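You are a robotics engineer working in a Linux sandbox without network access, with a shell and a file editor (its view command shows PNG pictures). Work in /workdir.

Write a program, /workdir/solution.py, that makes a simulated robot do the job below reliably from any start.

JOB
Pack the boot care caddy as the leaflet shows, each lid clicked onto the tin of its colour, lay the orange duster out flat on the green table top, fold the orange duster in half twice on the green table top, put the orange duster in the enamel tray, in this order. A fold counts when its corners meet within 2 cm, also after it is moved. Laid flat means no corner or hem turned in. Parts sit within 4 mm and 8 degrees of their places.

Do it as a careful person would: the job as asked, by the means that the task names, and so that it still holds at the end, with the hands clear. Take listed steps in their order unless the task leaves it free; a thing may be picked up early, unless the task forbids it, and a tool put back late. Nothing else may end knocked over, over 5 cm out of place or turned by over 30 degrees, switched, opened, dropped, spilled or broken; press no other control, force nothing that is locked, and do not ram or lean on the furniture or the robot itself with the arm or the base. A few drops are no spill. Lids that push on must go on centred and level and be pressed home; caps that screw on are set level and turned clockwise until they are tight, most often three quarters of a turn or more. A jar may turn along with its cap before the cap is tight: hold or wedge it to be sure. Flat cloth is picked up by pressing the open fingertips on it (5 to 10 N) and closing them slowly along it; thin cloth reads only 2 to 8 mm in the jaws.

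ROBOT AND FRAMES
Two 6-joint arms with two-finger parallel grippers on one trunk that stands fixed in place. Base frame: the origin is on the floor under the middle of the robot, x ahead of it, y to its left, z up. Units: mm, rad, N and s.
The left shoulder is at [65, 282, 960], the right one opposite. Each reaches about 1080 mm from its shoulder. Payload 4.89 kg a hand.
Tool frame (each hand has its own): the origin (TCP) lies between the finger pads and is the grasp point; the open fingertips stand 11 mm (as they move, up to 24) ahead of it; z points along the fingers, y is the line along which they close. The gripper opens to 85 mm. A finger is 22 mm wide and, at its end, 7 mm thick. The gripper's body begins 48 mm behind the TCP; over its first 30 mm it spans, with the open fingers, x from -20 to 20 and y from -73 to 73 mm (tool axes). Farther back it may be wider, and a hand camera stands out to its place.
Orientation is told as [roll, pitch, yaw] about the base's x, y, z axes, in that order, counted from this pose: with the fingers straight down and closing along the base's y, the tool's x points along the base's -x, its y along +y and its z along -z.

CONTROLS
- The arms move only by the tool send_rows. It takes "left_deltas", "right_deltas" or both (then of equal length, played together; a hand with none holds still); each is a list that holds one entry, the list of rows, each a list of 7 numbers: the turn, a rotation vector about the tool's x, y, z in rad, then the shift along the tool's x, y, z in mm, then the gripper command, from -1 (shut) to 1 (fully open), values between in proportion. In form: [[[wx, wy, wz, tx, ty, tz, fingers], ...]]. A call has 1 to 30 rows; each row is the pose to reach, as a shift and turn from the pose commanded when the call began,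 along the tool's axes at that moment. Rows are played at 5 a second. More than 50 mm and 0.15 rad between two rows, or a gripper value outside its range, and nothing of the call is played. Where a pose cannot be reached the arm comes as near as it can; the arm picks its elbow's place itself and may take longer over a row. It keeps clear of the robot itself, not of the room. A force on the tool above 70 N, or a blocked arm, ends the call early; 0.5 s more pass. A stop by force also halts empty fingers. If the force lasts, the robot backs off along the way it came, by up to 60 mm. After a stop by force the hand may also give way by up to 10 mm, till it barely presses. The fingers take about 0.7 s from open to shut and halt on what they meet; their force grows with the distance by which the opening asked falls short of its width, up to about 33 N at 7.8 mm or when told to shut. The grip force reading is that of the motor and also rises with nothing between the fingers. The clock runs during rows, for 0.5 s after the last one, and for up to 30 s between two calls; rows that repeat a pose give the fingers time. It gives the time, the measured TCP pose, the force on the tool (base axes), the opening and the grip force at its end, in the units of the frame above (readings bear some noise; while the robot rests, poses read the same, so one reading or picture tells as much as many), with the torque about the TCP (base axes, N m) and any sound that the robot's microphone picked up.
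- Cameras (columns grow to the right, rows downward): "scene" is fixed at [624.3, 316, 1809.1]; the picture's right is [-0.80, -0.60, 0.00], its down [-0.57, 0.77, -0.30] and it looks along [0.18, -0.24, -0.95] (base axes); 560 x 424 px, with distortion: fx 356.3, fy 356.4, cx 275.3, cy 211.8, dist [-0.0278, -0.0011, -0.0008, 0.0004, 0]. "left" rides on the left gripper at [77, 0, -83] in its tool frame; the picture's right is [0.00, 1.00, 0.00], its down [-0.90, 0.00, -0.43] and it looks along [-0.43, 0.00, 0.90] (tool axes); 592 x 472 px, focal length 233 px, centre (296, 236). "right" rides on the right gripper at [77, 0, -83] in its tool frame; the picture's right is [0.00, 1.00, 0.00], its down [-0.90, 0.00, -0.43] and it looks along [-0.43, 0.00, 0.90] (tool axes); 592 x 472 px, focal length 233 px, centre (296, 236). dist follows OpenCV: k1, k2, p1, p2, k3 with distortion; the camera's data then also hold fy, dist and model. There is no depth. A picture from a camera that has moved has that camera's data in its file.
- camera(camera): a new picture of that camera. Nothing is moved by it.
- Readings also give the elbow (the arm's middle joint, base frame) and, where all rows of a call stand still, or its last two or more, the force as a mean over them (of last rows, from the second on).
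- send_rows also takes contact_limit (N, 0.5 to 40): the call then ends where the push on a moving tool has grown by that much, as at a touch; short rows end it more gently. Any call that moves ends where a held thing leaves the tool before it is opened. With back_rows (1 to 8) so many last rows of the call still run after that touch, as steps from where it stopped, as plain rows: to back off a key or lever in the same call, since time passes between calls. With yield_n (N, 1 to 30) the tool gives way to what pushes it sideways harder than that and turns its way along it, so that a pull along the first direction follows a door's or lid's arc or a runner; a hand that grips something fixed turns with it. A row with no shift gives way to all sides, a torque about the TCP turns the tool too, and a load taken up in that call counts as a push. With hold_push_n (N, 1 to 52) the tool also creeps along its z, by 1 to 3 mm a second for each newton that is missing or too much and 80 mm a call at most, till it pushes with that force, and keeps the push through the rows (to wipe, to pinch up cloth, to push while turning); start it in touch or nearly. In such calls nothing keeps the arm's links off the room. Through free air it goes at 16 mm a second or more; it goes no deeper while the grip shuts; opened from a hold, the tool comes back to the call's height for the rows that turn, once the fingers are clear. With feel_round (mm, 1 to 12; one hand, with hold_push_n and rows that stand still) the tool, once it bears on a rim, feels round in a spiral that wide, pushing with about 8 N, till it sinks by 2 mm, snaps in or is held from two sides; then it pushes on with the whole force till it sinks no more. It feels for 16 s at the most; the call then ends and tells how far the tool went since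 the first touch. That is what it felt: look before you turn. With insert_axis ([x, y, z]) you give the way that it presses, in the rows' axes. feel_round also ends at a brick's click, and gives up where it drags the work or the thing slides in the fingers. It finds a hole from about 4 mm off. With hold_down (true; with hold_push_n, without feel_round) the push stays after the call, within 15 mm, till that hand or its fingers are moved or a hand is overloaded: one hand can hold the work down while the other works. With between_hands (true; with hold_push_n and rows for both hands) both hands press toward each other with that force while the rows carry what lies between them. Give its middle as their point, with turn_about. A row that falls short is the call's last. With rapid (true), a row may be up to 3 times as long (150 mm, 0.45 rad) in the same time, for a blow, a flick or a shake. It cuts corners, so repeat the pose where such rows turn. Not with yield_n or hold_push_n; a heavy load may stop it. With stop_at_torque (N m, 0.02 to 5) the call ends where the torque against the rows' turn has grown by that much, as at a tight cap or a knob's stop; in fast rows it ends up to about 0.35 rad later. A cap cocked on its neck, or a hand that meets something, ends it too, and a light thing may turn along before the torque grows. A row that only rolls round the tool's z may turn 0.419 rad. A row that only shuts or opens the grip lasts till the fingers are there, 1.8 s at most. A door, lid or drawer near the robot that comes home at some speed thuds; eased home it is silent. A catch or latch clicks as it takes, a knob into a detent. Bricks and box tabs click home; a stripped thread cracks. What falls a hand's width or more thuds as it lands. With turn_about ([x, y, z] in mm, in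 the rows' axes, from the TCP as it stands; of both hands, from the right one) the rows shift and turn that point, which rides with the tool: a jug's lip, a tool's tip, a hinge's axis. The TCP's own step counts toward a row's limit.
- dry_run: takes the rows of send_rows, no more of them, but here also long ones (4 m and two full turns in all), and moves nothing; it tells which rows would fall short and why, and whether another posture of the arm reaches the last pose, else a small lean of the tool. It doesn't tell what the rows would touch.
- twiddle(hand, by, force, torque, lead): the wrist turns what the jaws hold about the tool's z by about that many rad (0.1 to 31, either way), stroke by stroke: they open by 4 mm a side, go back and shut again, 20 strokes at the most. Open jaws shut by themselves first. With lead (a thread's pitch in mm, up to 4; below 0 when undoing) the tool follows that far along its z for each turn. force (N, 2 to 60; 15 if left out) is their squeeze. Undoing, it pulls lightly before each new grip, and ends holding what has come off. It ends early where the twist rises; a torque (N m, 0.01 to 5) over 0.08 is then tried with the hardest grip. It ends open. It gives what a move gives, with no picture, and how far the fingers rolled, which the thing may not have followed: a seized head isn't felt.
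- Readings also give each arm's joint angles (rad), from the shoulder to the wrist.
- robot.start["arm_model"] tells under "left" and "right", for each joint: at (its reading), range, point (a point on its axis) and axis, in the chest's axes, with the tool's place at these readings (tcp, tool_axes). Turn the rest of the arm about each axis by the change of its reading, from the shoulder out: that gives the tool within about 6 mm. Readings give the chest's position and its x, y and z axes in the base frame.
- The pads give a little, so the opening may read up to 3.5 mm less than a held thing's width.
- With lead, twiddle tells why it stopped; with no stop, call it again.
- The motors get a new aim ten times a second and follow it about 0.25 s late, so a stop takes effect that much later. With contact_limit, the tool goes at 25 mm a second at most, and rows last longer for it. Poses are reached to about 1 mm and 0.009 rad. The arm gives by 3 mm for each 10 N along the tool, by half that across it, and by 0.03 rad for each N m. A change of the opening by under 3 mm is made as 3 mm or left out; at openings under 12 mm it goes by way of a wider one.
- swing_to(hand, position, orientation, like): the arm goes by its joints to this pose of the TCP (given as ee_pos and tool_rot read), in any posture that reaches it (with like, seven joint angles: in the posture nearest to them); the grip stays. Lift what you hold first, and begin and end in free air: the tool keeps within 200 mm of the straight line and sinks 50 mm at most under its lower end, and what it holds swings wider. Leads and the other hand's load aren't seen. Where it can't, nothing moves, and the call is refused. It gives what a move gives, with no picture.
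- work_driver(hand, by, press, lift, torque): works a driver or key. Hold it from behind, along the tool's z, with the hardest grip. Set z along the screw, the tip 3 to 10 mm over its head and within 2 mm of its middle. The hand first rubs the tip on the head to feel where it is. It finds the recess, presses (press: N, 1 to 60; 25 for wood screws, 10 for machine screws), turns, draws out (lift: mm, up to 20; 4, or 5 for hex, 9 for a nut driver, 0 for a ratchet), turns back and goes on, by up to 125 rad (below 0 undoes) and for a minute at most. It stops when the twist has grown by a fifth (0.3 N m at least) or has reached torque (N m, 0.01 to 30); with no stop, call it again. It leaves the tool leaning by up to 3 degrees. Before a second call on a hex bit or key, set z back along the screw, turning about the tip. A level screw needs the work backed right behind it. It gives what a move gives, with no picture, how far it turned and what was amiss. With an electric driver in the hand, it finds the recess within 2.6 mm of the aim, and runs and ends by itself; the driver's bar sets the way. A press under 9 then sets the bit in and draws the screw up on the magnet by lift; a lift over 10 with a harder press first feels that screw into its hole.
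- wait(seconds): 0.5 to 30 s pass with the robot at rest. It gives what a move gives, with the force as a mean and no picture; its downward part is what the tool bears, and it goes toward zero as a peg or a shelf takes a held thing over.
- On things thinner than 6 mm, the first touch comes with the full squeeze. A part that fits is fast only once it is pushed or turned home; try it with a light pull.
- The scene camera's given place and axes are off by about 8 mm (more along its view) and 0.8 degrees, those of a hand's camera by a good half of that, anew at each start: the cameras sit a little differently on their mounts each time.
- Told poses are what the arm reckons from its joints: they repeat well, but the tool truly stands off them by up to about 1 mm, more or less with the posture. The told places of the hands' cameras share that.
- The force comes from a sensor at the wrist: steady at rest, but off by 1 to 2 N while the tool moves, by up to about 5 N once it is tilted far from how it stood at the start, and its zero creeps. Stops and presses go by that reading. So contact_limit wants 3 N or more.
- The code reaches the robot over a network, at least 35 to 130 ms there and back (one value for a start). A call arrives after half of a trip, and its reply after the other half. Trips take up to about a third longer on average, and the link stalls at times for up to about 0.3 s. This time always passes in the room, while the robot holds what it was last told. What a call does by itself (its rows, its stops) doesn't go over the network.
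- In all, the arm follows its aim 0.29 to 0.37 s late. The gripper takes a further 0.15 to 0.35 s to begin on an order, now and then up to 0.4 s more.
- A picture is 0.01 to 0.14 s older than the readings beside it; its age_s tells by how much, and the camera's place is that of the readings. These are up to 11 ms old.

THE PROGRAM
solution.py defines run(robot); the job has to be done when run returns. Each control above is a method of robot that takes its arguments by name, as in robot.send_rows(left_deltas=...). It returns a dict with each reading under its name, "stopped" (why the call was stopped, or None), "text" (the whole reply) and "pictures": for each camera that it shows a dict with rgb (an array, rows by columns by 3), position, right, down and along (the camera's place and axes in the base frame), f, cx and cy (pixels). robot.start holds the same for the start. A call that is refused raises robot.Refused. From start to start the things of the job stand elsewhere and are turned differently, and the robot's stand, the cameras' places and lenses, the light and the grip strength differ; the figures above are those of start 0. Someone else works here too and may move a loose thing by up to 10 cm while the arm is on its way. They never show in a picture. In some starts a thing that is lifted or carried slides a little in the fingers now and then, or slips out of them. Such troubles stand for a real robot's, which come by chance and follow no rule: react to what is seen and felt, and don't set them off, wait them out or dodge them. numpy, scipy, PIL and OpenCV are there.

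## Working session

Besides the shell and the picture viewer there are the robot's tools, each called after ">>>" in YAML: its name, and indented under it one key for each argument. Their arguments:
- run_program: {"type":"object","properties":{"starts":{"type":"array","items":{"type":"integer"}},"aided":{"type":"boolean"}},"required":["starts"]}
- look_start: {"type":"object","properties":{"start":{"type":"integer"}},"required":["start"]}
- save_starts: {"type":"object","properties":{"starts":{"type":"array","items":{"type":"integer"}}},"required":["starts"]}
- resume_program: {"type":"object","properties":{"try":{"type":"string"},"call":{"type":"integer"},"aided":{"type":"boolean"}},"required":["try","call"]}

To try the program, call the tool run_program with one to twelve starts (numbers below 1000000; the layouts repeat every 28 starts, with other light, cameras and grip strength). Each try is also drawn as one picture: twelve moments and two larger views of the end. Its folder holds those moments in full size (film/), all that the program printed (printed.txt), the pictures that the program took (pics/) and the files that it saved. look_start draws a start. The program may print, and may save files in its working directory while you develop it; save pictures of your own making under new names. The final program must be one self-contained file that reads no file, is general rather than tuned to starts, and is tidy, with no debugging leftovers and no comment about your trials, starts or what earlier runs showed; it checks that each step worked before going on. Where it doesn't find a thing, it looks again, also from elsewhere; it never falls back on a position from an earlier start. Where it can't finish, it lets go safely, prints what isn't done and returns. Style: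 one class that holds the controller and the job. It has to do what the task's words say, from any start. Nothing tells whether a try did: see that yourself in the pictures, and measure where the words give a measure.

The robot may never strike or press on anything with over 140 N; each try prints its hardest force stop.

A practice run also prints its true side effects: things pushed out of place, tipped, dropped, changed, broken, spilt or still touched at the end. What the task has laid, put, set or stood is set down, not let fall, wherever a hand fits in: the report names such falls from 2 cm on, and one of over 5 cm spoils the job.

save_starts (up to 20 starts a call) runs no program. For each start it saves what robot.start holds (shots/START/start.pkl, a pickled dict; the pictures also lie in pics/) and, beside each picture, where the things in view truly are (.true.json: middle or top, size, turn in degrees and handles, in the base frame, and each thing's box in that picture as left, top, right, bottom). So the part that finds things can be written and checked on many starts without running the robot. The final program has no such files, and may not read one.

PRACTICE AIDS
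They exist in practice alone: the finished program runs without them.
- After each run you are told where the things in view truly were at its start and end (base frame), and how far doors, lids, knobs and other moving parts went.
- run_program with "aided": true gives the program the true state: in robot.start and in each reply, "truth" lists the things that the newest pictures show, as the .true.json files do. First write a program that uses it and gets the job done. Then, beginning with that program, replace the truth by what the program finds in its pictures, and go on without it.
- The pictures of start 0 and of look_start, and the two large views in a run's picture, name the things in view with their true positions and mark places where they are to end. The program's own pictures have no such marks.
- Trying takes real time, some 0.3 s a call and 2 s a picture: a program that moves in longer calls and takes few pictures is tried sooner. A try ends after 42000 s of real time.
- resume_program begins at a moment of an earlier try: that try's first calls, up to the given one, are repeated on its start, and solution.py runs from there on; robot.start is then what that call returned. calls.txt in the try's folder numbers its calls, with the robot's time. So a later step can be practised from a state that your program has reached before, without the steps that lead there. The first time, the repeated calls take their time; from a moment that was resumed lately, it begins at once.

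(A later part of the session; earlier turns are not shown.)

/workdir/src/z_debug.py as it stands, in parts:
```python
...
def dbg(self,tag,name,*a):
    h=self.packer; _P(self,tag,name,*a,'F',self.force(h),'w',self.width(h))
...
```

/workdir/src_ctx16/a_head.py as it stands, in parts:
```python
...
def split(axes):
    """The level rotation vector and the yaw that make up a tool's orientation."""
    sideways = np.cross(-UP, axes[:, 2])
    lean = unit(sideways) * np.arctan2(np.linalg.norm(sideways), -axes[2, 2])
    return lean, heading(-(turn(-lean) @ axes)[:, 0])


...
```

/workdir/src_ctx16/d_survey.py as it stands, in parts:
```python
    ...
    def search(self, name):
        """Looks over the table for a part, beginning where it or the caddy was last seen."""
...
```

```bash
cd /workdir; cat > dev/t73.py <<'E'
import glob,re,numpy as np
np.set_printoptions(precision=2,suppress=True,linewidth=200)
S={}
for d in sorted(glob.glob('runs/0[5-9]*/dbg.txt')):
    for l in open(d):
        m=re.search(r'SITS (\w+ \w+) e (\S+) s (\S+) shown \S+ col (\S+) d \[(.*?)\] err \[(.*?)\].*tilt \S+/(\d+)',l)
        if not m: continue
        dd=np.linalg.norm(np.array(m[5].split(),float)); err=np.array(m[6].split(),float)
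        good=np.linalg.norm(err)<4 and int(m[7])<8
        if good: S.setdefault(m[1],[]).append((float(m[2]),float(m[3]),float(m[4]),dd))
        elif float(m[4])>.3 and float(m[3])>.5: print('BAD',d[5:-8],l.strip()[:150])
for k,v in S.items(): v=np.array(v); print(k,len(v),'err',np.percentile(v[:,0],(50,90,100)),'sup',np.percentile(v[:,1],(0,10,50)),'d',np.percentile(v[:,3],(50,90,100)))
for d in sorted(glob.glob('runs/0[5-9]*/dbg.txt')):
    for l in open(d):
        m=re.search(r'inhand (\w+ \w+) e (\S+) s (\S+) d .*?\| e (\S+) s (\S+) d \[(.*?)\] (\S+) \| exp err \[(.*?)\].*tilt (\S+)',l)
        if m and float(m[2])>float(m[4])+(.35 if m[1]=='black brush' else .15): print(d[5:-8],l.split()[0],*m.groups())
E
python3 dev/t73.py
```

```text
BAD 058_start200 145 t=266 r=640  SITS black brush e 0.69 s 0.57 shown 1.00 col 0.77 d [2.5 1.9 0. ] err [ -0.4 -21.8  -9. ] yaw 0.9 tilt 0.0/12 @145
BAD 071_start270 142 t=228 r=301  SITS yellow brush e 0.74 s 0.52 shown 1.00 col 0.90 d [3.1 2.2 0. ] err [ 7.6 15.7 -8. ] yaw 0.2 tilt 0.0/11 @142
BAD 071_start270 144 t=231 r=304  SITS yellow brush e 0.71 s 0.61 shown 1.00 col 0.84 d [2.6 1.7 0. ] err [ 7.7 16.2 -8. ] yaw 0.3 tilt 0.0/11 @144
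BAD 080_start357 495 t=1086 r=1090  SITS yellow brush e 0.54 s 0.72 shown 1.00 col 0.63 d [0.3 3.3 0. ] err [-28.6 195.7  12. ] yaw -9.0 tilt 0.0/180 @495
BAD 080_start357 499 t=1092 r=1096  SITS yellow brush e 0.50 s 0.74 shown 1.00 col 0.59 d [-0.3  3.6  0. ] err [-28.4 195.3  12. ] yaw -9.1 tilt 0.0/180 @499
BAD 086_start338 289 t=524 r=484  SITS yellow brush e 0.46 s 0.68 shown 1.00 col 0.75 d [2.1 2.2 0. ] err [ 61.9 -23.5 -11. ] yaw -74.5 tilt 0.0/85 @289
BAD 086_start338 293 t=529 r=488  SITS yellow brush e 0.45 s 0.68 shown 1.00 col 0.75 d [2.1 2.3 0. ] err [ 62.2 -23.3 -11. ] yaw -74.5 tilt 0.0/85 @293
BAD 086_start343 505 t=985 r=896  SITS black brush e 0.43 s 0.93 shown 1.00 col 0.88 d [-2.4  2.3  0. ] err [0.3 0.  0. ] yaw -0.4 tilt 0.0/180 @505
BAD 086_start343 515 t=1004 r=913  SITS yellow brush e 0.66 s 0.52 shown 1.00 col 0.42 d [-2.4  1.8  0. ] err [47.9 56.4 -1. ] yaw 78.6 tilt 0.0/89 @515
BAD 086_start347 254 t=453 r=421  SITS yellow brush e 0.72 s 0.53 shown 1.00 col 0.81 d [-0.7  4.4  0. ] err [  5.9 -22.2 -14. ] yaw -5.3 tilt 0.0/0 @254
BAD 086_start347 256 t=456 r=424  SITS yellow brush e 0.79 s 0.51 shown 1.00 col 0.75 d [-3.   1.9  0. ] err [  6.1 -21.9 -14. ] yaw -5.3 tilt 0.0/0 @256
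BAD 086_start355 336 t=597 r=568  SITS yellow brush e 0.62 s 0.69 shown 1.00 col 0.34 d [-1.9 -2.   0. ] err [ 0.6 -0.8  0. ] yaw -0.3 tilt 0.0/180 @336
BAD 086_start355 338 t=600 r=570  SITS yellow brush e 0.55 s 0.84 shown 1.00 col 0.64 d [-2.2  1.   0. ] err [ 1.  -0.8  0. ] yaw -0.3 tilt 0.0/180 @338
BAD 087_start395 119 t=200 r=221  SITS black brush e 0.30 s 0.98 shown 1.00 col 1.00 d [0.2 3.  0. ] err [ 0.6 -4.2  0. ] yaw 0.3 tilt 0.0/0 @119
BAD 094_start419 142 t=223 r=234  SITS black brush e 0.61 s 0.83 shown 1.00 col 1.00 d [0.4 2.8 0. ] err [ 0.6 -4.  -7. ] yaw -0.1 tilt 0.0/9 @142
BAD 094_start419 152 t=239 r=246  SITS yellow brush e 0.47 s 0.56 shown 1.00 col 0.36 d [-2.8  1.6  0. ] err [  63. -145.   12.] yaw -10.2 tilt 0.0/0 @152
BAD 094_start419 154 t=243 r=249  SITS yellow brush e 0.69 s 0.55 shown 1.00 col 0.36 d [-2.2 -1.   0. ] err [  63.2 -145.2   12. ] yaw -10.1 tilt 0.0/0 @154
black tin 82 err [0.24 0.32 0.4 ] sup [0.96 0.98 0.99] d [0.71 1.12 1.39]
red tin 80 err [0.22 0.3  0.37] sup [0.98 0.98 0.99] d [0.73 1.14 1.33]
green tin 78 err [0.29 0.36 0.42] sup [0.94 0.97 0.99] d [0.71 1.13 1.49]
black lid 79 err [0.23 0.28 0.41] sup [0.99 1.   1.  ] d [0.5  1.03 1.41]
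red lid 75 err [0.22 0.27 0.37] sup [1. 1. 1.] d [0.7  1.1  1.57]
green lid 77 err [0.22 0.25 0.51] sup [0.95 1.   1.  ] d [0.7  1.13 1.49]
black brush 68 err [0.44 0.59 0.66] sup [0.68 0.79 0.91] d [1.59 2.51 3.2 ]
yellow brush 68 err [0.21 0.28 0.39] sup [0.92 0.96 0.99] d [1.32 2.22 3.44]
oil bottle 68 err [0.68 0.81 0.95] sup [0.57 0.65 0.76] d [0.7  1.08 2.19]
058_start196 16 black tin 0.73 0.85 0.10 1.00 -0.3  0.   0.2 -1.4 -0.6  0.2 -0.5 0.1/0
058_start196 30 red tin 0.69 0.80 0.22 0.98 -0.3 -0.2 -0.3 -0.9 -1.3  1.1  0.1 0.1/0
058_start196 44 green tin 0.70 0.58 0.42 0.89  0.3 -0.1 -0.4 -1.1  0.2  0.8 -0.3 0.3/0
058_start196 76 red lid 0.64 0.83 0.17 1.00 -0.7 -0.2  3.2 -2.0 -1.1  0.5  3.5 0.2/2
058_start196 112 black brush 0.51 0.84 0.14 0.96 -7.4  0.  -1.9 -7.8 -0.6  1.   0.1 0.1/1
058_start196 129 yellow brush 0.52 0.97 0.16 1.00 0.5 0.1 0.1 0.5  0.2 -0.   0.  0.2/0
058_start196 143 oil bottle 0.64 0.68 0.43 0.85  0.7  0.1 -1.7 -0.8 0.4 0.4 0.1 0.2/0
058_start197 16 black tin 0.74 0.71 0.17 0.92 -0.1  0.1  0.  -1.2 -1.1 -0.4 -0.1 0.4/1
058_start197 30 red tin 0.61 0.75 0.40 0.93  2.   0.2 -2.  -7.2 -0.7  0.4  0.5 0.4/1
058_start197 47 green tin 0.57 0.90 0.22 1.00  1.5 -0.3 -0.6 -0.6  0.8  0.3 -0.4 0.4/1
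058_start197 61 black lid 0.42 0.98 0.14 1.00  0.5 -0.1  0.3 -1.6 0.9 0.2 0.5 0.0/2
058_start197 79 red lid 0.38 1.00 0.10 1.00 0.3 0.  0.9 -0.0 0.7 0.4 1.3 0.2/0
058_start197 129 yellow brush 0.36 0.85 0.15 0.98 -0.1 -0.2  0.6 0.9 -1.  -1.1  1.  0.2/0
058_start200 16 black tin 0.72 0.72 0.21 1.00 -1.1 -0.3  0.5 -1.7 -1.1 -0.3  0.3 0.3/0
058_start200 30 red tin 0.92 0.21 0.11 1.00  2.7 -0.   2.2 -1.1  2.6 -1.2  2.5 0.2/0
058_start200 44 green tin 0.89 0.58 0.10 1.00  0.7 -0.2 -1.2 -0.5 -0.5  0.2 -0.4 0.1/0
058_start200 112 black brush 1.05 0.35 0.25 0.90 -15.7  -0.9   0.7 -13.1 -0.  -1.1 -1.3 1.5/2
058_start200 136 black brush 0.70 0.33 0.31 0.88  1.3 -1.1 11.3 5.4  -1.7 -17.4   2.3 3.2/11
058_start201 16 black tin 0.44 1.00 0.09 1.00 -0.5 -0.1  0.5 -1.4 -0.6  0.3  0.1 0.1/0
058_start201 30 red tin 0.67 0.89 0.11 1.00 -0.4 -0.1  0.3 -1.6  0.1 -0.1  0.2 0.3/1
058_start201 44 green tin 0.65 0.88 0.16 1.00 -0.  -0.2  0.  -1.3  0.2 -0.5 -0.3 0.3/0
058_start201 112 black brush 0.78 0.64 0.09 1.00 -1.3  0.1  2.5 -0.9 -0.1  0.4  0.  5.6/6
058_start201 126 yellow brush 0.52 0.94 0.14 1.00  0.9 -0.7 -0.1 0.7 -0.1 -0.6  0.  5.9/6
058_start203 62 green tin 0.49 0.97 0.25 1.00 -0.2  0.3  0.4 -1.1 -0.5  0.6  0.8 0.3/0
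058_start203 130 black brush 0.45 0.98 0.04 1.00  0.  -0.2  0.3 1.2 -0.2 -0.2  0.1 0.3/0
058_start203 144 yellow brush 0.49 0.87 0.25 1.00  1.1  0.2 -0.9 1.3  0.4  0.7 -0.5 0.0/1
058_start203 158 oil bottle 0.59 0.64 0.41 0.86  0.7  0.1 -2.3 -1.3  0.8 -0.5 -0.3 0.2/0
058_start205 16 black tin 0.54 0.99 0.10 1.00  0.2 -0.4  0.  -1.2 -0.5  0.  -0.1 0.2/0
058_start205 30 red tin 0.72 0.53 0.41 0.92  0.3 -0.4 -0.9 -1.4 0.3 0.4 0.  0.2/0
058_start205 140 oil bottle 0.52 0.79 0.35 0.86 -1.7  0.1  3.7 0.9  0.7 -0.2  0.6 0.3/1
058_start207 16 black tin 0.71 0.81 0.20 1.00  0.5 -0.3 -0.2 -1.3 -0.8  0.4 -0.1 0.3/0
058_start207 30 red tin 0.85 0.45 0.40 0.92  1.  -0.5 -1.3 -1.2 -0.1  0.3  0.1 0.3/1
058_start207 94 green lid 0.28 1.00 0.10 1.00 -0.1 -0.4 -0.7 -0.1 -0.3 -0.3 -0.9 0.3/0
058_start207 135 yellow brush 0.44 0.99 0.17 1.00  0.6 -0.3 -0.8 1.2  0.1  1.2 -0.1 0.4/0
058_start212 16 black tin 0.54 0.99 0.09 1.00 -1.   0.1 -0.2 -1.1 -1.   0.1 -0.6 0.1/0
058_start212 47 green tin 0.40 0.94 0.22 0.96  0.5 -0.5  0.3 -1.1 -0.1  0.2 -0.7 0.2/0
058_start212 128 yellow brush 0.41 1.00 0.09 1.00  0.6  0.1 -2.7 -0.9  0.4 -0.3 -0.4 0.4/0
058_start215 16 black tin 0.69 0.91 0.10 1.00 -1.1  0.2  0.3 -1.5 -0.7  0.9  0.2 0.1/0
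058_start215 42 red tin 0.84 0.55 0.28 0.99 -1.5  0.   0.6 -2.3 -0.6  0.6 -0.1 0.1/0
058_start215 57 green tin 0.62 0.71 0.38 0.74  1.1 -0.2 -1.1 -0.3  0.2  0.3 -0.4 0.4/1
058_start215 142 yellow brush 0.60 0.82 0.15 1.00  1.2 -0.1 -1.1 2.0 -0.6  1.   0.2 0.2/0
058_start219 16 black tin 0.75 0.65 0.26 0.99 -0.8 -0.3 -0.2 -1.4 -0.8 -0.  -0.3 0.5/1
058_start219 30 red tin 0.68 0.63 0.40 0.86  1.3 -0.3 -0.7 -0.9  0.1 -0.3  0.5 0.1/0
058_start219 137 yellow brush 0.75 0.79 0.20 1.00  0.3 -0.1  0.  1.0 -0.   0.6  0.3 0.2/0
058_start219 151 oil bottle 0.71 0.65 0.55 0.75 -0.1 -0.2 -1.  -0.8 -0.5  0.  -0.2 0.0/0
058_start222 23 black tin 0.61 0.64 0.28 0.93 0.9 0.3 1.  2.8 -0.2  0.2  0.  0.4/0
058_start222 38 red tin 0.47 0.95 0.24 0.96 -0.6 -0.1  0.2 -1.0 -0.5 -0.1 -0.3 0.1/0
058_start222 52 green tin 0.86 0.61 0.24 0.98  0.4 -0.   0.9 2.0 -0.6 -0.2 -0.5 0.2/0
058_start222 120 black brush 0.68 0.98 0.20 1.00  0.8 -0.2 -0.2 -3.7 -1.7 -1.1 -0.1 0.2/0
058_start222 134 yellow brush 0.61 0.93 0.12 1.00 0.4 0.4 0.1 0.8 -0.7 -1.1 -0.3 0.3/0
058_start223 16 black tin 0.57 0.97 0.09 1.00 -0.1  0.2  0.4 -1.4  0.5 -0.  -0.2 0.2/0
058_start223 44 green tin 0.84 0.69 0.09 1.00 -0.8 -0.2  0.3 -1.8 0.4 0.3 0.2 0.3/1
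058_start223 94 green lid 0.41 1.00 0.12 1.00  0.   0.1 -0.9 -0.2  0.7 -0.1 -1.  0.0/0
058_start223 140 oil bottle 0.71 0.67 0.49 0.80 -0.1 -0.2 -1.4 -2.2  0.1 -0.2  0.4 0.2/0
068_start224 16 black tin 0.53 0.62 0.13 1.00 -0.7 -0.5  0.3 -2.3  0.3  0.3 -0.7 0.3/0
068_start225 16 black tin 0.82 0.55 0.22 0.91  4.  -0.5 -3.7 -7.6 -0.5  1.1  0.5 0.2/0
068_start225 34 red tin 0.55 0.74 0.33 0.95 -0.8 -0.5 -0.1 -2.0 -0.8  0.6  0.  0.2/1
068_start225 48 green tin 0.87 0.64 0.14 1.00  0.5 -0.2 -1.1 -0.8  0.   0.8 -0.4 0.2/0
068_start225 107 green lid 0.89 0.68 0.11 1.00 -0.2 -0.2  3.4 -0.7 -0.3  0.7  3.6 0.2/1
068_start225 139 yellow brush 0.51 0.85 0.28 0.90  2.1 -0.5 -1.  0.5 -0.1  0.3  0.3 0.3/1
068_start226 16 black tin 0.54 0.81 0.28 0.95 -1.9  0.2  0.3 -9.5 -0.3  0.3  0.6 0.3/1
068_start226 30 red tin 0.77 0.76 0.12 1.00 -0.3  0.3 -0.3 -1.2 -0.4 -0.7 -0.5 0.1/0
068_start226 44 green tin 0.58 0.96 0.10 1.00  0.7  0.2 -0.7 -0.4  0.5 -0.3 -0.2 0.1/0
068_start228 16 black tin 0.64 0.58 0.17 0.91 -2.9  0.2  1.4 -5.7 -1.2  0.4  0.7 0.2/4
068_start228 30 red tin 0.63 0.95 0.08 1.00  0.4  0.1 -0.2 -1.1  0.3 -0.3  0.2 0.3/0
068_start228 44 green tin 0.29 1.00 0.13 1.00 -1.1  0.3  1.  -1.6 -1.2  0.1  0.9 0.3/0
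068_start228 126 yellow brush 0.53 0.96 0.16 1.00  1.5 -0.8 -0.5 2.3 -0.8 -0.4  0.7 0.4/0
068_start229 16 black tin 0.54 0.68 0.14 1.00 -0.8 -0.3 -0.2 -1.7 -0.1 -0.3 -0.2 0.4/1
068_start229 30 red tin 0.29 1.00 0.08 1.00 0.5 0.  0.3 -0.8  0.3 -1.2  0.3 0.2/0
068_start229 44 green tin 0.88 0.62 0.14 1.00 -1.2 -0.1  0.4 -2.0  0.  -1.2 -0.3 0.2/0
068_start229 140 oil bottle 0.67 0.78 0.46 0.97  0.4 -0.4 -1.2 -1.5 -0.1 -0.6  0.6 0.4/0
068_start231 22 black tin 0.67 0.94 0.12 1.00 -0.9 -0.  -0.2 -1.3 -1.2 -0.1 -0.1 0.4/0
068_start231 51 green tin 0.57 0.88 0.32 0.96  0.5 -0.2  0.  -1.2  0.1 -0.1  0.5 0.3/0
068_start235 16 black tin 0.52 0.97 0.14 1.00 -0.9 -0.1  0.6 -1.6 -1.4 -0.5  0.2 0.3/1
068_start235 30 red tin 0.75 0.70 0.21 1.00 -0.8 -0.3  0.3 -1.9 -0.1  0.6 -0.3 0.3/0
068_start235 135 yellow brush 0.43 0.93 0.16 0.92 -0.1 -0.1 -0.1 0.7 -0.4  1.6 -0.1 0.0/0
068_start240 16 black tin 0.25 1.00 0.09 1.00 -1.9 -0.2  1.3 -2.1 -1.9 -0.4  0.  0.2/0
068_start240 30 red tin 0.49 0.90 0.31 0.91 1.  0.1 0.2 -0.9 -0.7 -0.   0.5 0.1/0
068_start240 126 yellow brush 0.39 1.00 0.07 1.00 -5.9 -0.1 -4.4 -3.7 -0.8 -0.6 -0.3 0.3/1
068_start243 16 black tin 0.81 0.80 0.11 1.00  1.3 -0.4 -1.2 -0.9 0.1 0.3 0.  0.3/0
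068_start243 30 red tin 0.70 0.47 0.46 0.72 -0.5 -0.3 -0.6 -1.6 -0.6 -0.1  0.1 0.2/1
068_start243 44 green tin 0.70 0.59 0.39 0.71  0.1 -0.4 -0.6 -1.3 -1.  -0.7 -0.1 0.3/0
068_start243 126 yellow brush 0.55 0.88 0.29 1.00  1.7 -0.2 -1.3 2.2 0.2 0.6 0.3 0.3/1
068_start247 16 black tin 0.53 0.92 0.31 1.00 -0.8  0.  -0.5 -8.3 -0.2 -0.7  0.1 0.2/0
068_start247 44 green tin 0.65 0.73 0.29 0.82  0.6 -0.1 -0.5 -0.8 -0.8 -1.   0.  0.2/0
068_start247 130 yellow brush 0.49 0.82 0.23 1.00  1.2 -0.2 -0.6 1.8 -0.4 -0.7  0.5 0.1/0
068_start250 16 black tin 0.81 0.64 0.22 0.97 0.3 0.5 1.5 1.9  0.2 -0.   0.4 0.3/1
068_start250 30 red tin 0.47 0.95 0.15 1.00 -0.5 -0.1  0.7 -1.6 -0.2  0.8  0.6 0.1/0
068_start250 44 green tin 0.70 0.82 0.23 0.98 0.4 0.5 1.3 1.3  0.6  0.6 -0.1 0.2/0
068_start250 95 green lid 0.27 1.00 0.11 1.00 -0.6 -0.2  0.7 0.3 -0.4  0.   0.4 0.2/0
068_start250 127 yellow brush 0.55 0.84 0.19 0.97  1.6  0.1 -0.3 1.2 -0.1  0.3  0.1 0.2/1
068_start251 16 black tin 0.66 0.91 0.09 1.00  0.  -0.1 -0.3 -1.3 -2.  -0.4  0.2 0.2/0
068_start251 31 red tin 0.83 0.74 0.12 1.00  1.4 -0.1 -1.7 -0.3 -1.   0.3 -0.6 0.2/0
068_start251 45 green tin 0.78 0.76 0.14 1.00  0.6  0.3 -0.9 -0.9 -1.3 -0.6 -0.2 0.3/0
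068_start251 141 oil bottle 0.54 0.86 0.32 0.96 -2.6 -0.3  2.8 0.4 -0.7  1.5 -0.5 0.2/0
071_start255 16 black tin 0.42 1.00 0.07 1.00 -0.  -0.1  0.5 -1.3 -0.2  0.1  0.7 0.2/0
071_start255 30 red tin 0.29 1.00 0.09 1.00  0.1 -0.1  0.7 -1.3 -0.3 -0.1  0.6 0.2/0
071_start255 76 red lid 0.85 0.70 0.16 1.00 -0.8  0.1  3.3 -1.0  0.2 -0.1  2.9 0.1/1
071_start255 94 green lid 0.36 1.00 0.12 1.00 -0.5 -0.2  1.  0.2 -0.1  0.   0.3 0.4/0
071_start255 126 yellow brush 0.57 0.94 0.14 1.00  1.  -0.1 -0.3 0.9  0.  -0.6 -0.4 5.8/6
071_start258 16 black tin 1.05 0.60 0.22 1.00  2.2 -0.2 -2.3 -7.8  0.7 -0.7  0.  0.5/1
071_start258 34 red tin 0.57 0.96 0.18 1.00  0.7 -0.3 -0.1 -0.9 1.  0.2 0.7 0.2/0
071_start258 55 green tin 0.78 0.78 0.14 1.00 -0.3 -0.3 -0.3 -1.1  0.   0.  -0.3 0.0/0
071_start258 87 red lid 0.51 1.00 0.13 1.00 -0.5 -0.1 -1.5 0.0 -0.3 -0.  -0.6 0.3/0
071_start258 137 yellow brush 0.36 0.99 0.17 0.99  0.7 -0.2 -0.9 1.0 -0.3 -0.3  0.1 8.9/9
071_start260 16 black tin 0.36 1.00 0.11 1.00 0.  0.1 0.7 -1.4 0.7 0.1 0.4 0.2/0
071_start260 30 red tin 0.59 0.96 0.09 1.00 -0.  -0.1  0.1 -1.4 -0.8 -0.1 -0.6 0.2/0
071_start260 44 green tin 0.25 1.00 0.07 1.00 -0.2  0.3  0.2 -0.8 -0.7  0.2  0.3 0.1/0
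071_start262 16 black tin 0.37 0.99 0.12 1.00 -0.9 -0.3  0.6 -1.3  0.1 -0.3  0.  0.3/0
071_start262 30 red tin 0.29 1.00 0.08 1.00 -0.2 -0.2  0.4 -1.0 -0.4 -0.3  0.8 0.2/0
071_start262 44 green tin 0.63 0.60 0.45 0.63  2.  -0.3 -1.9 0.1 -0.8 -0.2 -0.2 0.2/0
071_start262 130 yellow brush 0.44 0.85 0.15 1.00  0.5 -0.2  0.2 0.5  0.5  0.4 -0.2 0.2/0
071_start264 16 black tin 0.85 0.61 0.12 1.00  0.4 -0.1 -0.3 -1.2  0.  -0.8  0.2 0.3/0
071_start264 30 red tin 0.63 0.90 0.13 1.00  0.3 -0.4  0.1 -1.3 -0.1 -1.4  0.9 0.4/0
071_start264 44 green tin 0.63 0.89 0.17 1.00  0.4 -0.3  0.  -1.2  0.2 -0.8  0.7 0.1/0
071_start264 94 green lid 0.54 0.98 0.14 1.00 -0.1 -0.4  1.3 0.0  0.3 -1.1  0.8 0.3/0
071_start264 126 yellow brush 0.67 0.84 0.20 1.00  0.2 -0.1 -0.1 0.9 -0.1 -2.4 -0.1 9.1/9
071_start265 16 black tin 0.88 0.60 0.10 1.00 -0.7 -0.2 -0.2 -1.3 -1.1 -0.1 -0.2 0.2/0
071_start265 30 red tin 0.68 0.89 0.12 1.00  0.8 -0.  -0.7 -0.5 -0.4 -0.3 -0.2 0.3/0
071_start265 64 green tin 0.84 0.81 0.14 1.00 -1.5 -0.   0.6 -2.1 -1.2 -0.3  0.1 0.4/1
071_start266 16 black tin 0.66 0.74 0.21 1.00 -0.7  0.5  0.4 -1.7 -0.2 -0.5  0.3 0.2/0
071_start266 30 red tin 0.46 1.00 0.10 1.00  1.1  0.3 -0.4 -0.6  0.1 -1.   0.3 0.1/0
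071_start266 44 green tin 0.28 1.00 0.08 1.00 -0.2  0.1  0.7 -1.2 -0.7 -0.1  0.4 0.0/0
071_start266 76 red lid 0.27 1.00 0.08 1.00 0.3 0.2 0.7 0.3 0.2 0.1 0.6 0.5/1
071_start266 126 yellow brush 0.45 1.00 0.12 1.00 0.4 0.5 0.  0.5 -0.2  1.3  0.5 0.3/0
071_start266 140 oil bottle 0.60 0.68 0.43 0.81  0.3 -0.1 -1.3 -0.2 -0.3  0.4  0.  0.4/0
071_start269 16 black tin 0.35 0.97 0.14 1.00 -0.9  0.1  1.4 -2.0 0.2 0.9 0.4 0.2/0
071_start269 30 red tin 0.50 0.99 0.08 1.00  0.5  0.1 -0.1 -0.8  0.4  0.4 -0.5 0.2/0
071_start269 44 green tin 0.50 0.75 0.25 0.98 -1.9 -0.   0.3 -1.9 -0.6  1.1 -0.1 0.4/0
071_start269 127 yellow brush 0.35 0.91 0.13 1.00  1.4 -0.3 -0.1 1.3 -0.1  1.3  0.1 0.5/1
071_start269 141 oil bottle 0.66 0.64 0.47 0.82 -1.9  0.2  4.  1.9 0.7 0.9 0.  0.1/0
071_start270 30 red tin 0.67 0.85 0.11 1.00 -1.1  0.3  3.3 -1.5 -0.7  0.2  2.3 0.2/0
071_start270 44 green tin 0.46 0.98 0.10 1.00 -0.2  0.2  0.2 -1.1 -0.8 -0.   0.2 0.3/1
071_start270 135 yellow brush 1.24 0.37 0.16 1.00 -13.9   0.   17.5 -6.6 -0.4 -0.6  0.1 1.6/2
071_start272 16 black tin 0.59 0.97 0.13 1.00  0.5 -0.1  0.3 -1.5 0.3 0.  0.1 0.2/1
071_start272 30 red tin 0.62 0.94 0.12 1.00  0.4 -0.3 -0.3 -1.0 -0.7  0.1  0.4 0.3/1
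< truncated lines 163-175 >
...  0.2  0.  -0.1 -1.1 -0.7  0.2 -0.2 0.3/1
078_start280 58 black lid 0.51 0.96 0.13 1.00 -0.5 -0.   0.5 1.3 -0.7 -0.5 -0.1 0.4/1
078_start280 126 yellow brush 0.41 0.97 0.17 1.00  0.7 -0.  -0.8 1.2  0.  -0.7 -0.4 0.0/0
078_start282 16 black tin 0.60 0.68 0.39 0.83 -1.3 -0.3  0.1 -9.8 -0.5 -0.2  0.3 0.6/1
078_start282 47 green tin 0.33 1.00 0.11 1.00 -0.5  0.   0.6 -1.2 -0.8 -0.2  0.4 0.3/0
078_start282 129 yellow brush 0.44 0.88 0.26 0.93  2.5 -0.3 -1.  0.6 0.3 0.  0.3 0.1/0
078_start284 16 black tin 0.52 0.97 0.12 1.00 -0.1 -0.1  0.2 -1.2 -0.2 -0.2 -0.1 0.2/0
078_start284 44 green tin 0.52 0.99 0.08 1.00 -0.1 -0.1  0.1 -1.2 -0.2  0.2 -0.1 0.5/1
078_start284 126 yellow brush 0.53 0.64 0.20 0.94  1.  -0.6  0.4 2.8 -0.4 -0.7  1.3 0.3/0
078_start287 30 black tin 0.42 1.00 0.10 1.00 -1.  -0.2  0.3 -1.2 -1.1 -0.5  0.  0.2/1
078_start287 44 red tin 0.45 0.99 0.11 1.00 -1.1 -0.2  0.6 -1.5  0.2 -0.7 -0.1 0.3/0
078_start287 58 green tin 0.74 0.74 0.16 1.00  0.8 -0.1 -0.6 -0.9  0.9 -0.1 -0.8 0.2/0
078_start287 154 oil bottle 0.61 0.74 0.45 0.82  0.3 -0.1 -1.3 -1.1  0.5 -0.2  0.3 0.1/0
078_start289 31 red tin 0.65 0.83 0.32 1.00  0.6 -0.1  0.1 -1.3 -0.  -0.4  0.2 0.1/0
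078_start289 45 green tin 0.69 0.68 0.38 0.81  1.8  0.3 -1.3 -0.5 -0.5  0.1  0.  0.2/1
078_start289 130 yellow brush 0.54 0.88 0.06 1.00 0.5 0.3 0.1 0.7  0.  -0.1  0.1 0.3/0
078_start289 144 oil bottle 0.69 0.70 0.50 0.81 -0.4  0.1 -1.  -2.2  0.4 -0.3 -0.  0.5/1
078_start291 22 black tin 0.53 0.98 0.09 1.00 -0.6 -0.2  0.3 -1.4 -0.5 -0.4  0.8 0.4/0
078_start291 36 red tin 0.92 0.46 0.28 0.96  0.6  0.1 -2.2 -7.6  0.3 -0.6 -0.2 0.2/0
078_start293 16 black tin 0.62 0.93 0.15 1.00  0.8  0.1 -0.4 -0.9  0.3 -0.7  0.  0.2/0
078_start293 94 green lid 0.32 1.00 0.12 1.00  0.1  0.3 -1.1 0.2  0.3 -0.2 -0.8 0.4/0
078_start293 126 yellow brush 0.92 0.61 0.24 0.99 -1.5  0.3  4.2 -1.9 -0.1 -1.3  1.3 4.5/5
078_start296 30 red tin 0.65 0.86 0.19 0.96 -0.9 -0.2 -0.1 -1.2 -0.9 -0.5 -0.5 0.2/0
078_start299 16 black tin 0.67 0.91 0.12 1.00  0.2 -0.3 -0.4 -0.9  0.4 -0.6 -0.2 0.2/0
078_start299 30 red tin 0.76 0.58 0.36 0.92 -0.8 -0.2  0.1 -1.7 -0.5 -0.6  0.5 0.4/0
078_start299 44 green tin 0.60 0.69 0.39 0.74  0.8 -0.8 -0.4 -0.8  0.4 -0.9  0.5 0.2/0
078_start299 137 yellow brush 0.52 0.73 0.26 0.91  1.6 -0.4  0.1 1.0  0.5 -1.4  0.5 0.3/0
078_start301 16 black tin 0.41 1.00 0.12 1.00  0.7  0.  -0.3 -0.7 -0.5  0.1 -0.3 0.2/0
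078_start301 44 green tin 0.60 0.89 0.16 1.00 -0.4 -0.1  0.1 -1.4 -0.2  0.6 -1.  0.2/0
078_start301 126 yellow brush 0.33 1.00 0.13 1.00 -6.7  0.   7.8 -3.2 -0.9 -1.1  0.4 7.2/7
078_start303 16 black tin 0.58 0.90 0.16 1.00 -1.   0.1  1.  -2.2 -1.   0.1 -0.4 0.3/1
078_start303 30 red tin 0.69 0.73 0.29 0.94  1.3  0.1 -1.1 -0.5 -0.5  0.2  0.  0.2/0
078_start303 53 green tin 0.60 0.79 0.23 0.86  1.4  0.1 -0.7 -0.7 -1.2 -0.8  0.1 0.3/1
078_start303 104 green lid 0.89 0.39 0.10 1.00 0.3 0.1 5.4 -0.9 -0.6  0.7  5.4 0.3/1
078_start306 16 black tin 0.59 0.76 0.24 0.94 -0.1  0.2  1.6 1.5  0.3  0.3 -0.  0.0/0
078_start306 31 red tin 0.62 0.88 0.17 0.96  0.9  0.3 -0.8 -0.5 -0.   0.1  0.6 0.2/0
078_start306 45 green tin 0.53 0.94 0.36 0.88 -1.7  0.6  0.9 -0.7  0.3 -0.  -0.7 0.2/0
078_start306 127 yellow brush 0.39 0.98 0.18 1.00 -0.4  0.1  1.3 -1.1  0.3 -0.   0.2 0.1/0
079_start314 53 black tin 0.50 0.93 0.16 1.00 -0.8  0.2  1.  -2.0 0.1 0.2 0.4 0.0/0
079_start324 122 green tin 0.68 0.70 0.44 0.83  0.3  0.2 -1.1 -1.2  0.5 -0.2 -0.3 0.2/0
079_start329 40 black tin 0.34 1.00 0.16 1.00 -0.4 -0.   0.6 -1.3 -0.1  0.5  0.6 0.0/0
079_start329 91 red tin 0.36 0.99 0.10 1.00  0.8 -0.1 -0.1 -0.6 0.7 0.1 0.2 0.4/0
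080_start337 78 black tin 0.78 0.63 0.29 0.87  0.  -0.  -0.4 -1.3 -0.6  0.2 -0.4 0.2/0
080_start337 583 yellow brush 0.83 0.33 0.62 0.67  -7.   -0.5 -15.3 -15.2  -1.2  -1.2 -18.1 0.1/1
080_start337 592 yellow brush 0.78 0.57 0.16 1.00  5.8  0.3 -5.8 15.6  0.5 -0.7 -5.9 3.7/12
080_start337 614 yellow brush 0.52 0.93 0.24 1.00  0.9 -0.2 -0.3 1.4 -0.7 -0.   0.  0.3/1
080_start337 623 yellow brush 0.77 0.36 0.52 0.65 -4.4  0.7 -9.2 3.5  -1.4  -2.5 -22.2 1.3/44
080_start337 625 yellow brush 0.91 0.24 0.64 0.54 -18.5   0.6   2.4 -3.6   1.2   3.9 -13.  0.5/40
080_start337 634 yellow brush 0.78 0.40 0.49 0.68 -1.6  0.2 -5.8 10.2   1.5   3.1 -12.  0.2/38
080_start337 667 yellow brush 0.48 0.82 0.27 0.93  2.2  0.  -0.8 -0.3 -0.4 -0.3  1.  0.3/0
080_start337 676 yellow brush 0.81 0.40 0.43 0.79 -4.9  1.2 15.  9.9 -2.  -2.3 -6.8 0.2/30
080_start337 730 yellow brush 0.46 0.89 0.23 1.00 0.9 0.1 0.  1.2 -0.2 -0.4  0.1 0.3/0
080_start342 28 black tin 0.61 0.66 0.40 0.87  0.1 -0.1 -0.2 -1.4 -0.2  0.2  0.1 0.3/0
080_start342 104 red tin 0.89 0.62 0.20 0.97 -0.1 -0.2 -0.7 -1.2 -0.2  0.4 -0.3 0.1/0
080_start342 180 green tin 0.52 0.94 0.16 1.00  0.1  0.3 -0.2 -1.1 -0.4 -0.3 -0.2 0.6/1
080_start352 28 black tin 0.65 0.89 0.25 0.87 -0.3  0.1  0.6 -1.7  0.6  0.  -0.1 0.2/0
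080_start352 54 red tin 0.46 0.85 0.19 0.97  0.2  0.  -1.  -1.0  0.6 -0.5 -0.9 0.1/0
080_start352 78 green tin 0.39 0.90 0.19 0.93  1.2 -0.  -0.2 -0.5  0.8 -0.5  0.7 0.1/0
080_start352 104 black lid 0.94 0.40 0.30 1.00  0.7  0.1 -6.  14.1 -0.  -0.1 -6.5 0.5/14
080_start352 299 red lid 0.24 1.00 0.08 1.00 -0.3 -0.4 -0.6 -0.2  0.1  0.5 -0.4 0.3/0
080_start357 288 red lid 0.39 0.99 0.19 1.00 0.3 0.8 1.3 -0.2 0.6 0.4 0.8 0.3/0
086_start338 25 black tin 0.59 0.66 0.42 0.79  0.7 -0.3 -0.5 -1.1  0.2 -0.1  0.1 0.3/1
086_start338 51 red tin 0.45 0.99 0.12 1.00  0.1 -0.2  0.4 -1.2  0.2 -0.6  0.1 0.3/0
086_start338 65 green tin 0.51 0.97 0.12 1.00 -0.4 -0.3  0.2 -1.3  0.2 -0.4  0.3 0.2/0
086_start338 193 green lid 0.98 0.52 0.10 1.00 -0.6 -0.2  3.6 -0.1 -0.  -0.6  3.2 0.1/0
086_start338 595 oil bottle 1.06 0.20 0.86 0.46 16.4  0.2 -8.  7.4   1.1  -0.1 -24.3 0.4/1
086_start343 30 black tin 0.45 0.98 0.18 1.00  0.8 -0.1  0.1 -1.1 0.4 0.  0.3 0.2/0
086_start343 116 red tin 0.57 0.89 0.16 1.00 -0.4 -0.2  0.1 -1.5 -0.6  0.   0.3 0.3/0
086_start343 416 green lid 0.41 1.00 0.10 1.00 -0.3  0.2  1.2 -0.1 -0.5 -0.6  0.7 0.3/0
086_start343 494 black brush 0.86 0.49 0.42 0.85 -6.2  0.5  6.2 -9.1 -0.1  4.  -0.1 0.2/180
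086_start347 42 red tin 0.61 0.85 0.22 1.00 -0.  -0.2  0.4 -1.6 -0.2  0.2  0.3 0.4/1
086_start355 16 black tin 0.55 0.93 0.14 1.00  0.5  0.1 -0.5 -0.8 -0.5 -0.8 -0.3 0.2/0
086_start355 326 yellow brush 0.54 0.63 0.21 0.95 -13.6  -0.6  12.3 3.3 -0.8  3.3  0.3 0.4/179
086_start362 16 black tin 0.72 0.68 0.32 0.88 -1.1 -0.3  1.8 0.4  0.  -0.3 -0.3 0.3/1
086_start362 92 red tin 0.51 0.95 0.18 1.00 -0.3 -0.3  0.2 -1.3  0.3 -0.5  0.3 0.1/0
086_start362 106 green tin 1.09 0.53 0.19 1.00 -1.3 -0.   1.9 0.4  0.1 -0.   0.  0.2/0
086_start362 120 black lid 1.01 0.47 0.17 1.00  0.3 -0.4  3.9 -0.2 0.7 0.  3.8 0.3/0
086_start362 300 yellow brush 0.41 0.96 0.14 1.00  0.6 -0.1 -0.2 0.8 -0.7 -0.4  0.  0.0/0
087_start364 16 black tin 0.69 0.66 0.17 1.00 -0.2  0.3 -0.4 -1.7  0.5 -0.4 -1.2 0.1/0
087_start364 54 green tin 0.37 1.00 0.21 1.00  0.4 -0.1  0.6 -1.2 1.2 0.4 0.3 0.3/0
087_start364 136 yellow brush 0.98 0.38 0.39 0.89 1.8 0.2 3.7 0.9 -0.4  0.1  4.5 0.3/0
087_start368 16 black tin 0.59 0.87 0.19 1.00 -0.3 -0.1  0.1 -1.2 -1.   0.5  0.5 0.4/0
087_start368 30 red tin 0.64 0.86 0.15 0.97  0.6 -0.4  2.1 -0.9  0.4 -0.3  1.8 0.2/0
087_start368 44 green tin 0.90 0.57 0.13 1.00  0.5 -0.3 -0.9 -0.8 -0.2  0.3 -0.6 0.2/0
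087_start368 94 green lid 0.39 0.99 0.23 1.00  0.4 -0.1 -0.9 0.2  0.2 -0.4 -0.2 0.3/0
087_start368 126 yellow brush 0.48 0.91 0.16 0.98 -0.2 -0.2 -0.  1.2  0.2 -0.7  0.7 0.6/0
087_start371 30 black tin 0.44 0.99 0.10 1.00  0.2 -0.1 -0.1 -0.9 -0.7  0.6  0.3 0.2/0
087_start371 58 red tin 0.52 0.92 0.20 0.97  0.3 -0.2 -0.3 -0.9 -0.   0.5  0.  0.2/1
087_start371 86 black lid 0.33 1.00 0.16 1.00  0.2 -0.2  0.8 0.2 -0.3  0.5  0.2 0.3/0
087_start371 140 black brush 0.71 0.69 0.12 0.99 -4.7 -0.1  5.7 -1.3 -0.1 -0.1  0.3 0.4/0
087_start371 154 yellow brush 0.52 0.92 0.22 0.99  1.3 -0.  -0.6 1.3 -0.3  0.5  0.4 0.2/0
087_start374 16 black tin 0.50 0.96 0.19 1.00 -0.1 -0.2  0.3 -1.4 -0.1  0.8  0.9 0.3/0
087_start374 58 black lid 0.37 1.00 0.14 1.00 -0.4  0.2  0.9 0.2 0.2 0.2 1.2 0.1/0
087_start374 94 green lid 0.45 1.00 0.11 1.00 -0.6 -0.2  1.4 -0.0 0.4 0.9 1.3 0.1/0
087_start374 126 yellow brush 0.57 0.86 0.38 0.92  1.7  0.  -0.9 0.3 -0.3  0.5  0.4 0.1/0
087_start377 30 red tin 0.74 0.76 0.15 1.00  0.2  0.1 -0.5 -1.1  0.3  0.  -0.8 0.3/1
087_start377 112 black brush 0.59 0.85 0.22 0.95 -3.5  0.1  3.  -0.9  0.5 -0.1 -0.1 2.8/2
087_start377 126 yellow brush 0.38 0.98 0.19 0.99 -0.2  0.5  0.4 0.1 -0.3 -0.4  0.6 4.8/5
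087_start380 16 black tin 0.58 0.87 0.32 0.87 -1.7  0.1  1.  -2.5  0.1 -0.1 -0.2 0.5/1
087_start380 30 red tin 0.63 0.84 0.21 0.97 -0.8 -0.3  0.  -1.5  0.6 -0.6 -0.6 0.3/0
087_start380 44 green tin 0.38 0.96 0.20 0.97 -0.  -0.2  0.2 -1.0  0.5 -0.4  0.2 0.3/0
087_start380 125 yellow brush 0.67 0.86 0.29 1.00  1.7  0.3 -0.8 3.4  0.3 -0.2  0.3 0.1/0
087_start380 139 oil bottle 0.61 0.82 0.43 0.86 -0.4 -0.5  1.6 0.1  1.   0.4 -0.1 0.3/0
087_start383 16 black tin 0.43 1.00 0.14 1.00 0.2 0.1 0.5 -1.2 1.  0.  0.5 0.3/0
087_start383 30 red tin 0.63 0.69 0.33 0.88 -0.5  0.3  0.6 -1.8  0.7 -0.4  0.5 0.1/0
087_start383 44 green tin 0.54 0.74 0.36 0.85  2.3 -0.1 -1.1 -0.1  0.7  0.  -0.1 0.3/0
087_start383 58 black lid 0.27 1.00 0.11 1.00 -0.2 -0.   0.7 0.0  0.7 -0.4  0.7 0.3/0
087_start383 76 red lid 0.29 1.00 0.09 1.00 0.1 0.2 0.6 0.3  1.3 -0.3 -0.2 0.2/0
087_start383 126 yellow brush 0.50 0.83 0.28 0.93  0.  -0.1  0.  0.6 0.3 0.2 0.1 0.2/0
087_start383 140 oil bottle 0.86 0.53 0.51 0.80  0.2 -0.1  2.  -1.8  1.  -0.4  3.4 0.4/1
087_start386 16 black tin 0.59 0.89 0.10 1.00  0.5 -0.2 -0.  -1.4 0.5 0.9 0.  0.3/0
087_start386 30 red tin 0.36 1.00 0.12 1.00  0.5 -0.   0.1 -0.9 0.8 0.7 0.1 0.2/0
087_start386 44 green tin 0.44 0.99 0.12 1.00  0.  -0.3 -0.4 -0.5 -1.1  0.7 -0.4 0.2/0
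087_start386 112 black brush 0.66 0.63 0.09 1.00 -0.7 -0.1  3.5 0.5 1.  1.5 0.5 4.4/4
087_start390 16 black tin 0.71 0.77 0.24 0.99 -0.2  0.2  1.4 1.2 -0.6 -0.   0.1 0.3/0
087_start390 30 red tin 0.56 0.94 0.15 0.97  0.  -0.2 -0.1 -1.2 -0.4  0.4 -0.4 0.3/0
087_start390 44 green tin 0.72 0.85 0.12 1.00 -0.1  0.2  1.  1.5  0.   0.1 -0.  0.2/0
087_start390 127 yellow brush 0.35 1.00 0.11 1.00  1.1  0.  -1.1 1.3 -1.2 -0.1 -0.3 0.4/0
087_start393 16 black tin 0.61 0.47 0.25 0.89  1.4 -0.7 -1.2 -1.5  0.7 -0.1  0.  0.1/0
087_start393 30 red tin 0.72 0.49 0.51 0.77 -0.2 -0.5 -0.4 -1.9 -0.4 -0.8 -0.1 0.1/0
087_start393 44 green tin 0.71 0.84 0.15 1.00  0.7 -0.3 -1.  -0.7  0.7 -0.5 -0.5 0.3/0
087_start393 126 yellow brush 0.57 0.79 0.27 0.85  2.  -0.7 -2.  -0.1 -0.3 -0.3  0.1 0.2/0
087_start395 30 red tin 0.42 0.93 0.19 0.93 -0.3  0.5  0.1 -0.9 -0.2 -0.8  0.3 0.2/1
087_start395 44 green tin 0.46 0.97 0.17 1.00  0.2 -0.  -0.5 -0.6  0.6 -1.7  0.  0.3/1
087_start395 112 black brush 0.76 0.71 0.07 1.00 -4.5  0.3  3.9 1.4 -1.  -4.3 -0.8 7.4/7
087_start395 126 yellow brush 0.47 0.77 0.25 0.93 -0.3 -0.5  1.1 1.6 -1.1 -1.6  0.9 7.5/7
087_start398 16 black tin 0.52 0.90 0.18 0.99  0.7 -0.3  0.3 -1.4  1.4 -0.1  0.  0.1/0
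087_start398 30 red tin 0.51 0.93 0.13 1.00 -0.8 -0.1  0.3 -1.5 0.1 0.  0.2 0.1/0
087_start398 44 green tin 0.45 0.98 0.12 1.00 -0.8  0.   0.4 -1.3 -0.4  0.1  0.4 0.2/0
087_start398 76 red lid 0.83 0.48 0.17 1.00 -5.7 -0.1  3.7 1.0 -3.4  3.6  4.1 0.4/1
087_start398 130 yellow brush 0.35 0.76 0.15 1.00  0.2 -0.3  0.1 1.2  0.6 -0.4  0.9 8.9/9
094_start400 16 black tin 0.48 0.99 0.15 1.00  0.4 -0.2 -0.  -1.1  0.8 -0.3 -0.3 0.3/0
094_start400 44 green tin 0.41 1.00 0.16 1.00 -0.6 -0.4  0.3 -1.2 -0.4 -0.3 -0.2 0.3/1
094_start400 144 oil bottle 0.82 0.62 0.46 0.90  0.7 -0.2  4.2 -0.2 0.2 0.6 4.2 0.0/0
094_start401 16 black tin 0.34 1.00 0.15 1.00 0.5 0.1 0.3 -1.1 0.4 0.8 0.7 0.2/0
094_start401 129 yellow brush 0.55 0.81 0.24 1.00  1.5  0.  -0.9 1.6 -0.2  1.2  0.9 0.3/0
094_start403 16 black tin 0.44 0.97 0.15 1.00 -1.2 -0.6  0.9 -2.0 0.  0.1 0.2 0.3/1
094_start403 30 red tin 0.36 0.98 0.14 1.00 -1.6 -0.4  0.7 -1.5 -0.9 -0.3 -0.3 0.2/0
094_start403 44 green tin 0.61 0.69 0.34 0.84  0.6 -0.2 -1.  -0.9  0.8 -0.  -0.6 0.2/0
094_start403 126 yellow brush 0.54 0.87 0.28 0.92  1.3 -0.3 -0.8 1.6 -0.1 -0.6  0.  0.2/1
094_start405 16 black tin 0.48 0.96 0.13 1.00  0.4 -0.   0.  -1.2 -0.3  0.  -0.4 0.3/0
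094_start405 157 red tin 0.41 0.98 0.19 1.00  0.1 -0.1  0.3 -1.3 -0.4  0.6  0.5 0.1/0
094_start405 281 oil bottle 0.82 0.68 0.55 0.87 -0.5  0.1  1.1 -0.3 -0.4 -0.4  1.5 0.2/0
094_start407 44 black tin 0.55 0.92 0.15 1.00  0.3 -0.   0.  -1.1 -0.2 -0.4  0.3 0.3/0
094_start407 58 red tin 0.48 0.97 0.13 1.00 -0.1 -0.   0.2 -1.2 -0.8  0.5 -0.3 0.3/0
094_start407 72 green tin 0.52 0.92 0.26 1.00 -0.3 -0.   0.  -1.1 -0.8  0.4  0.6 0.1/0
094_start407 122 green lid 0.78 0.86 0.17 1.00 -0.5 -0.   2.5 -0.5 -0.1 -0.   2.3 0.3/1
094_start407 140 black brush 0.74 0.65 0.13 1.00 -1.1  0.3  3.4 -0.5 -0.5  1.9  0.2 0.4/1
094_start407 154 yellow brush 0.66 0.85 0.28 0.98  1.2 -0.4 -0.6 1.3 -0.3  0.8  0.4 0.2/0
094_start408 16 black tin 0.44 0.97 0.18 1.00 -0.3 -0.6  0.4 -1.4  0.4  0.1 -0.2 0.1/0
094_start408 30 red tin 0.49 0.93 0.18 0.99  1.6 -0.3 -1.1 0.1 -0.1  0.4 -0.1 0.3/0
094_start408 44 green tin 0.70 0.73 0.19 0.92 -0.3 -0.7 -0.1 -1.3 -0.4  0.2 -0.5 0.2/0
094_start408 124 yellow brush 0.30 1.00 0.13 1.00  0.5 -0.4 -0.4 0.8 -0.4 -0.4 -0.5 0.3/0
094_start410 16 black tin 0.45 0.99 0.10 1.00  0.5 -0.   0.2 -1.2  0.6 -1.   0.6 0.4/1
094_start410 30 red tin 0.51 0.94 0.17 1.00  1.   0.2 -0.  -1.1  0.2 -0.4  0.5 0.5/1
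094_start410 44 green tin 0.59 0.92 0.14 1.00  1.2 -0.2 -0.7 -0.7  0.3 -0.8  0.1 0.2/0
094_start410 133 yellow brush 0.85 0.57 0.34 0.96 -2.6 -0.   3.4 -2.2 -0.4 -1.1  0.  1.6/2
094_start412 16 black tin 0.55 0.95 0.12 1.00  0.2 -0.4 -0.  -1.4  0.2 -0.4  0.3 0.3/0
094_start412 30 red tin 0.38 1.00 0.12 1.00  0.5 -0.3  0.3 -1.2 -0.1 -1.1  0.  0.2/0
094_start412 44 green tin 0.67 0.85 0.12 1.00  1.7 -0.6 -1.1 -0.6  0.4 -0.5 -0.5 0.4/1
094_start412 90 red lid 0.27 1.00 0.11 1.00  0.4 -0.5  0.9 0.1 0.6 0.4 1.  0.3/0
094_start412 126 black brush 0.79 0.65 0.18 1.00 -1.8 -0.3  3.9 -0.0 0.2 0.3 0.4 10.4/10
094_start412 140 yellow brush 0.56 0.91 0.19 0.99  0.6  0.  -1.2 1.6 -0.4 -1.3 -1.1 10.5/11
094_start416 16 black tin 0.70 0.52 0.43 0.89  0.6 -0.  -1.1 -1.2  1.1 -0.2 -0.9 0.1/0
094_start416 30 red tin 0.53 0.89 0.25 0.97  1.4  0.1 -0.4 -0.9  1.6 -0.5 -0.7 0.2/0
094_start416 45 green tin 0.31 1.00 0.09 1.00 0.3 0.1 0.5 -1.2 0.5 0.1 0.2 0.1/0
094_start416 59 black lid 0.30 1.00 0.10 1.00 -0.3  0.1  0.9 0.1  0.8 -0.6  0.1 0.2/0
094_start416 127 yellow brush 0.85 0.54 0.28 0.99  2.9 -0.6 -0.  6.5 -0.2  0.2  0.4 0.2/1
094_start418 16 black tin 0.76 0.67 0.29 0.93 -0.9  0.3  1.9 0.7 -0.3  0.7  0.3 0.3/0
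094_start418 47 green tin 1.05 0.54 0.27 0.94 -1.   0.5  1.9 0.6 -0.1 -0.1 -0.  0.1/0
094_start419 25 black tin 0.46 0.98 0.12 1.00 1.1 0.1 0.2 -1.1  1.4 -0.  -0.4 0.4/0
094_start419 135 black brush 0.71 0.50 0.31 0.95  -8.9   0.1 -13.1 -21.9   0.6  -1.  -14.1 0.1/20
```

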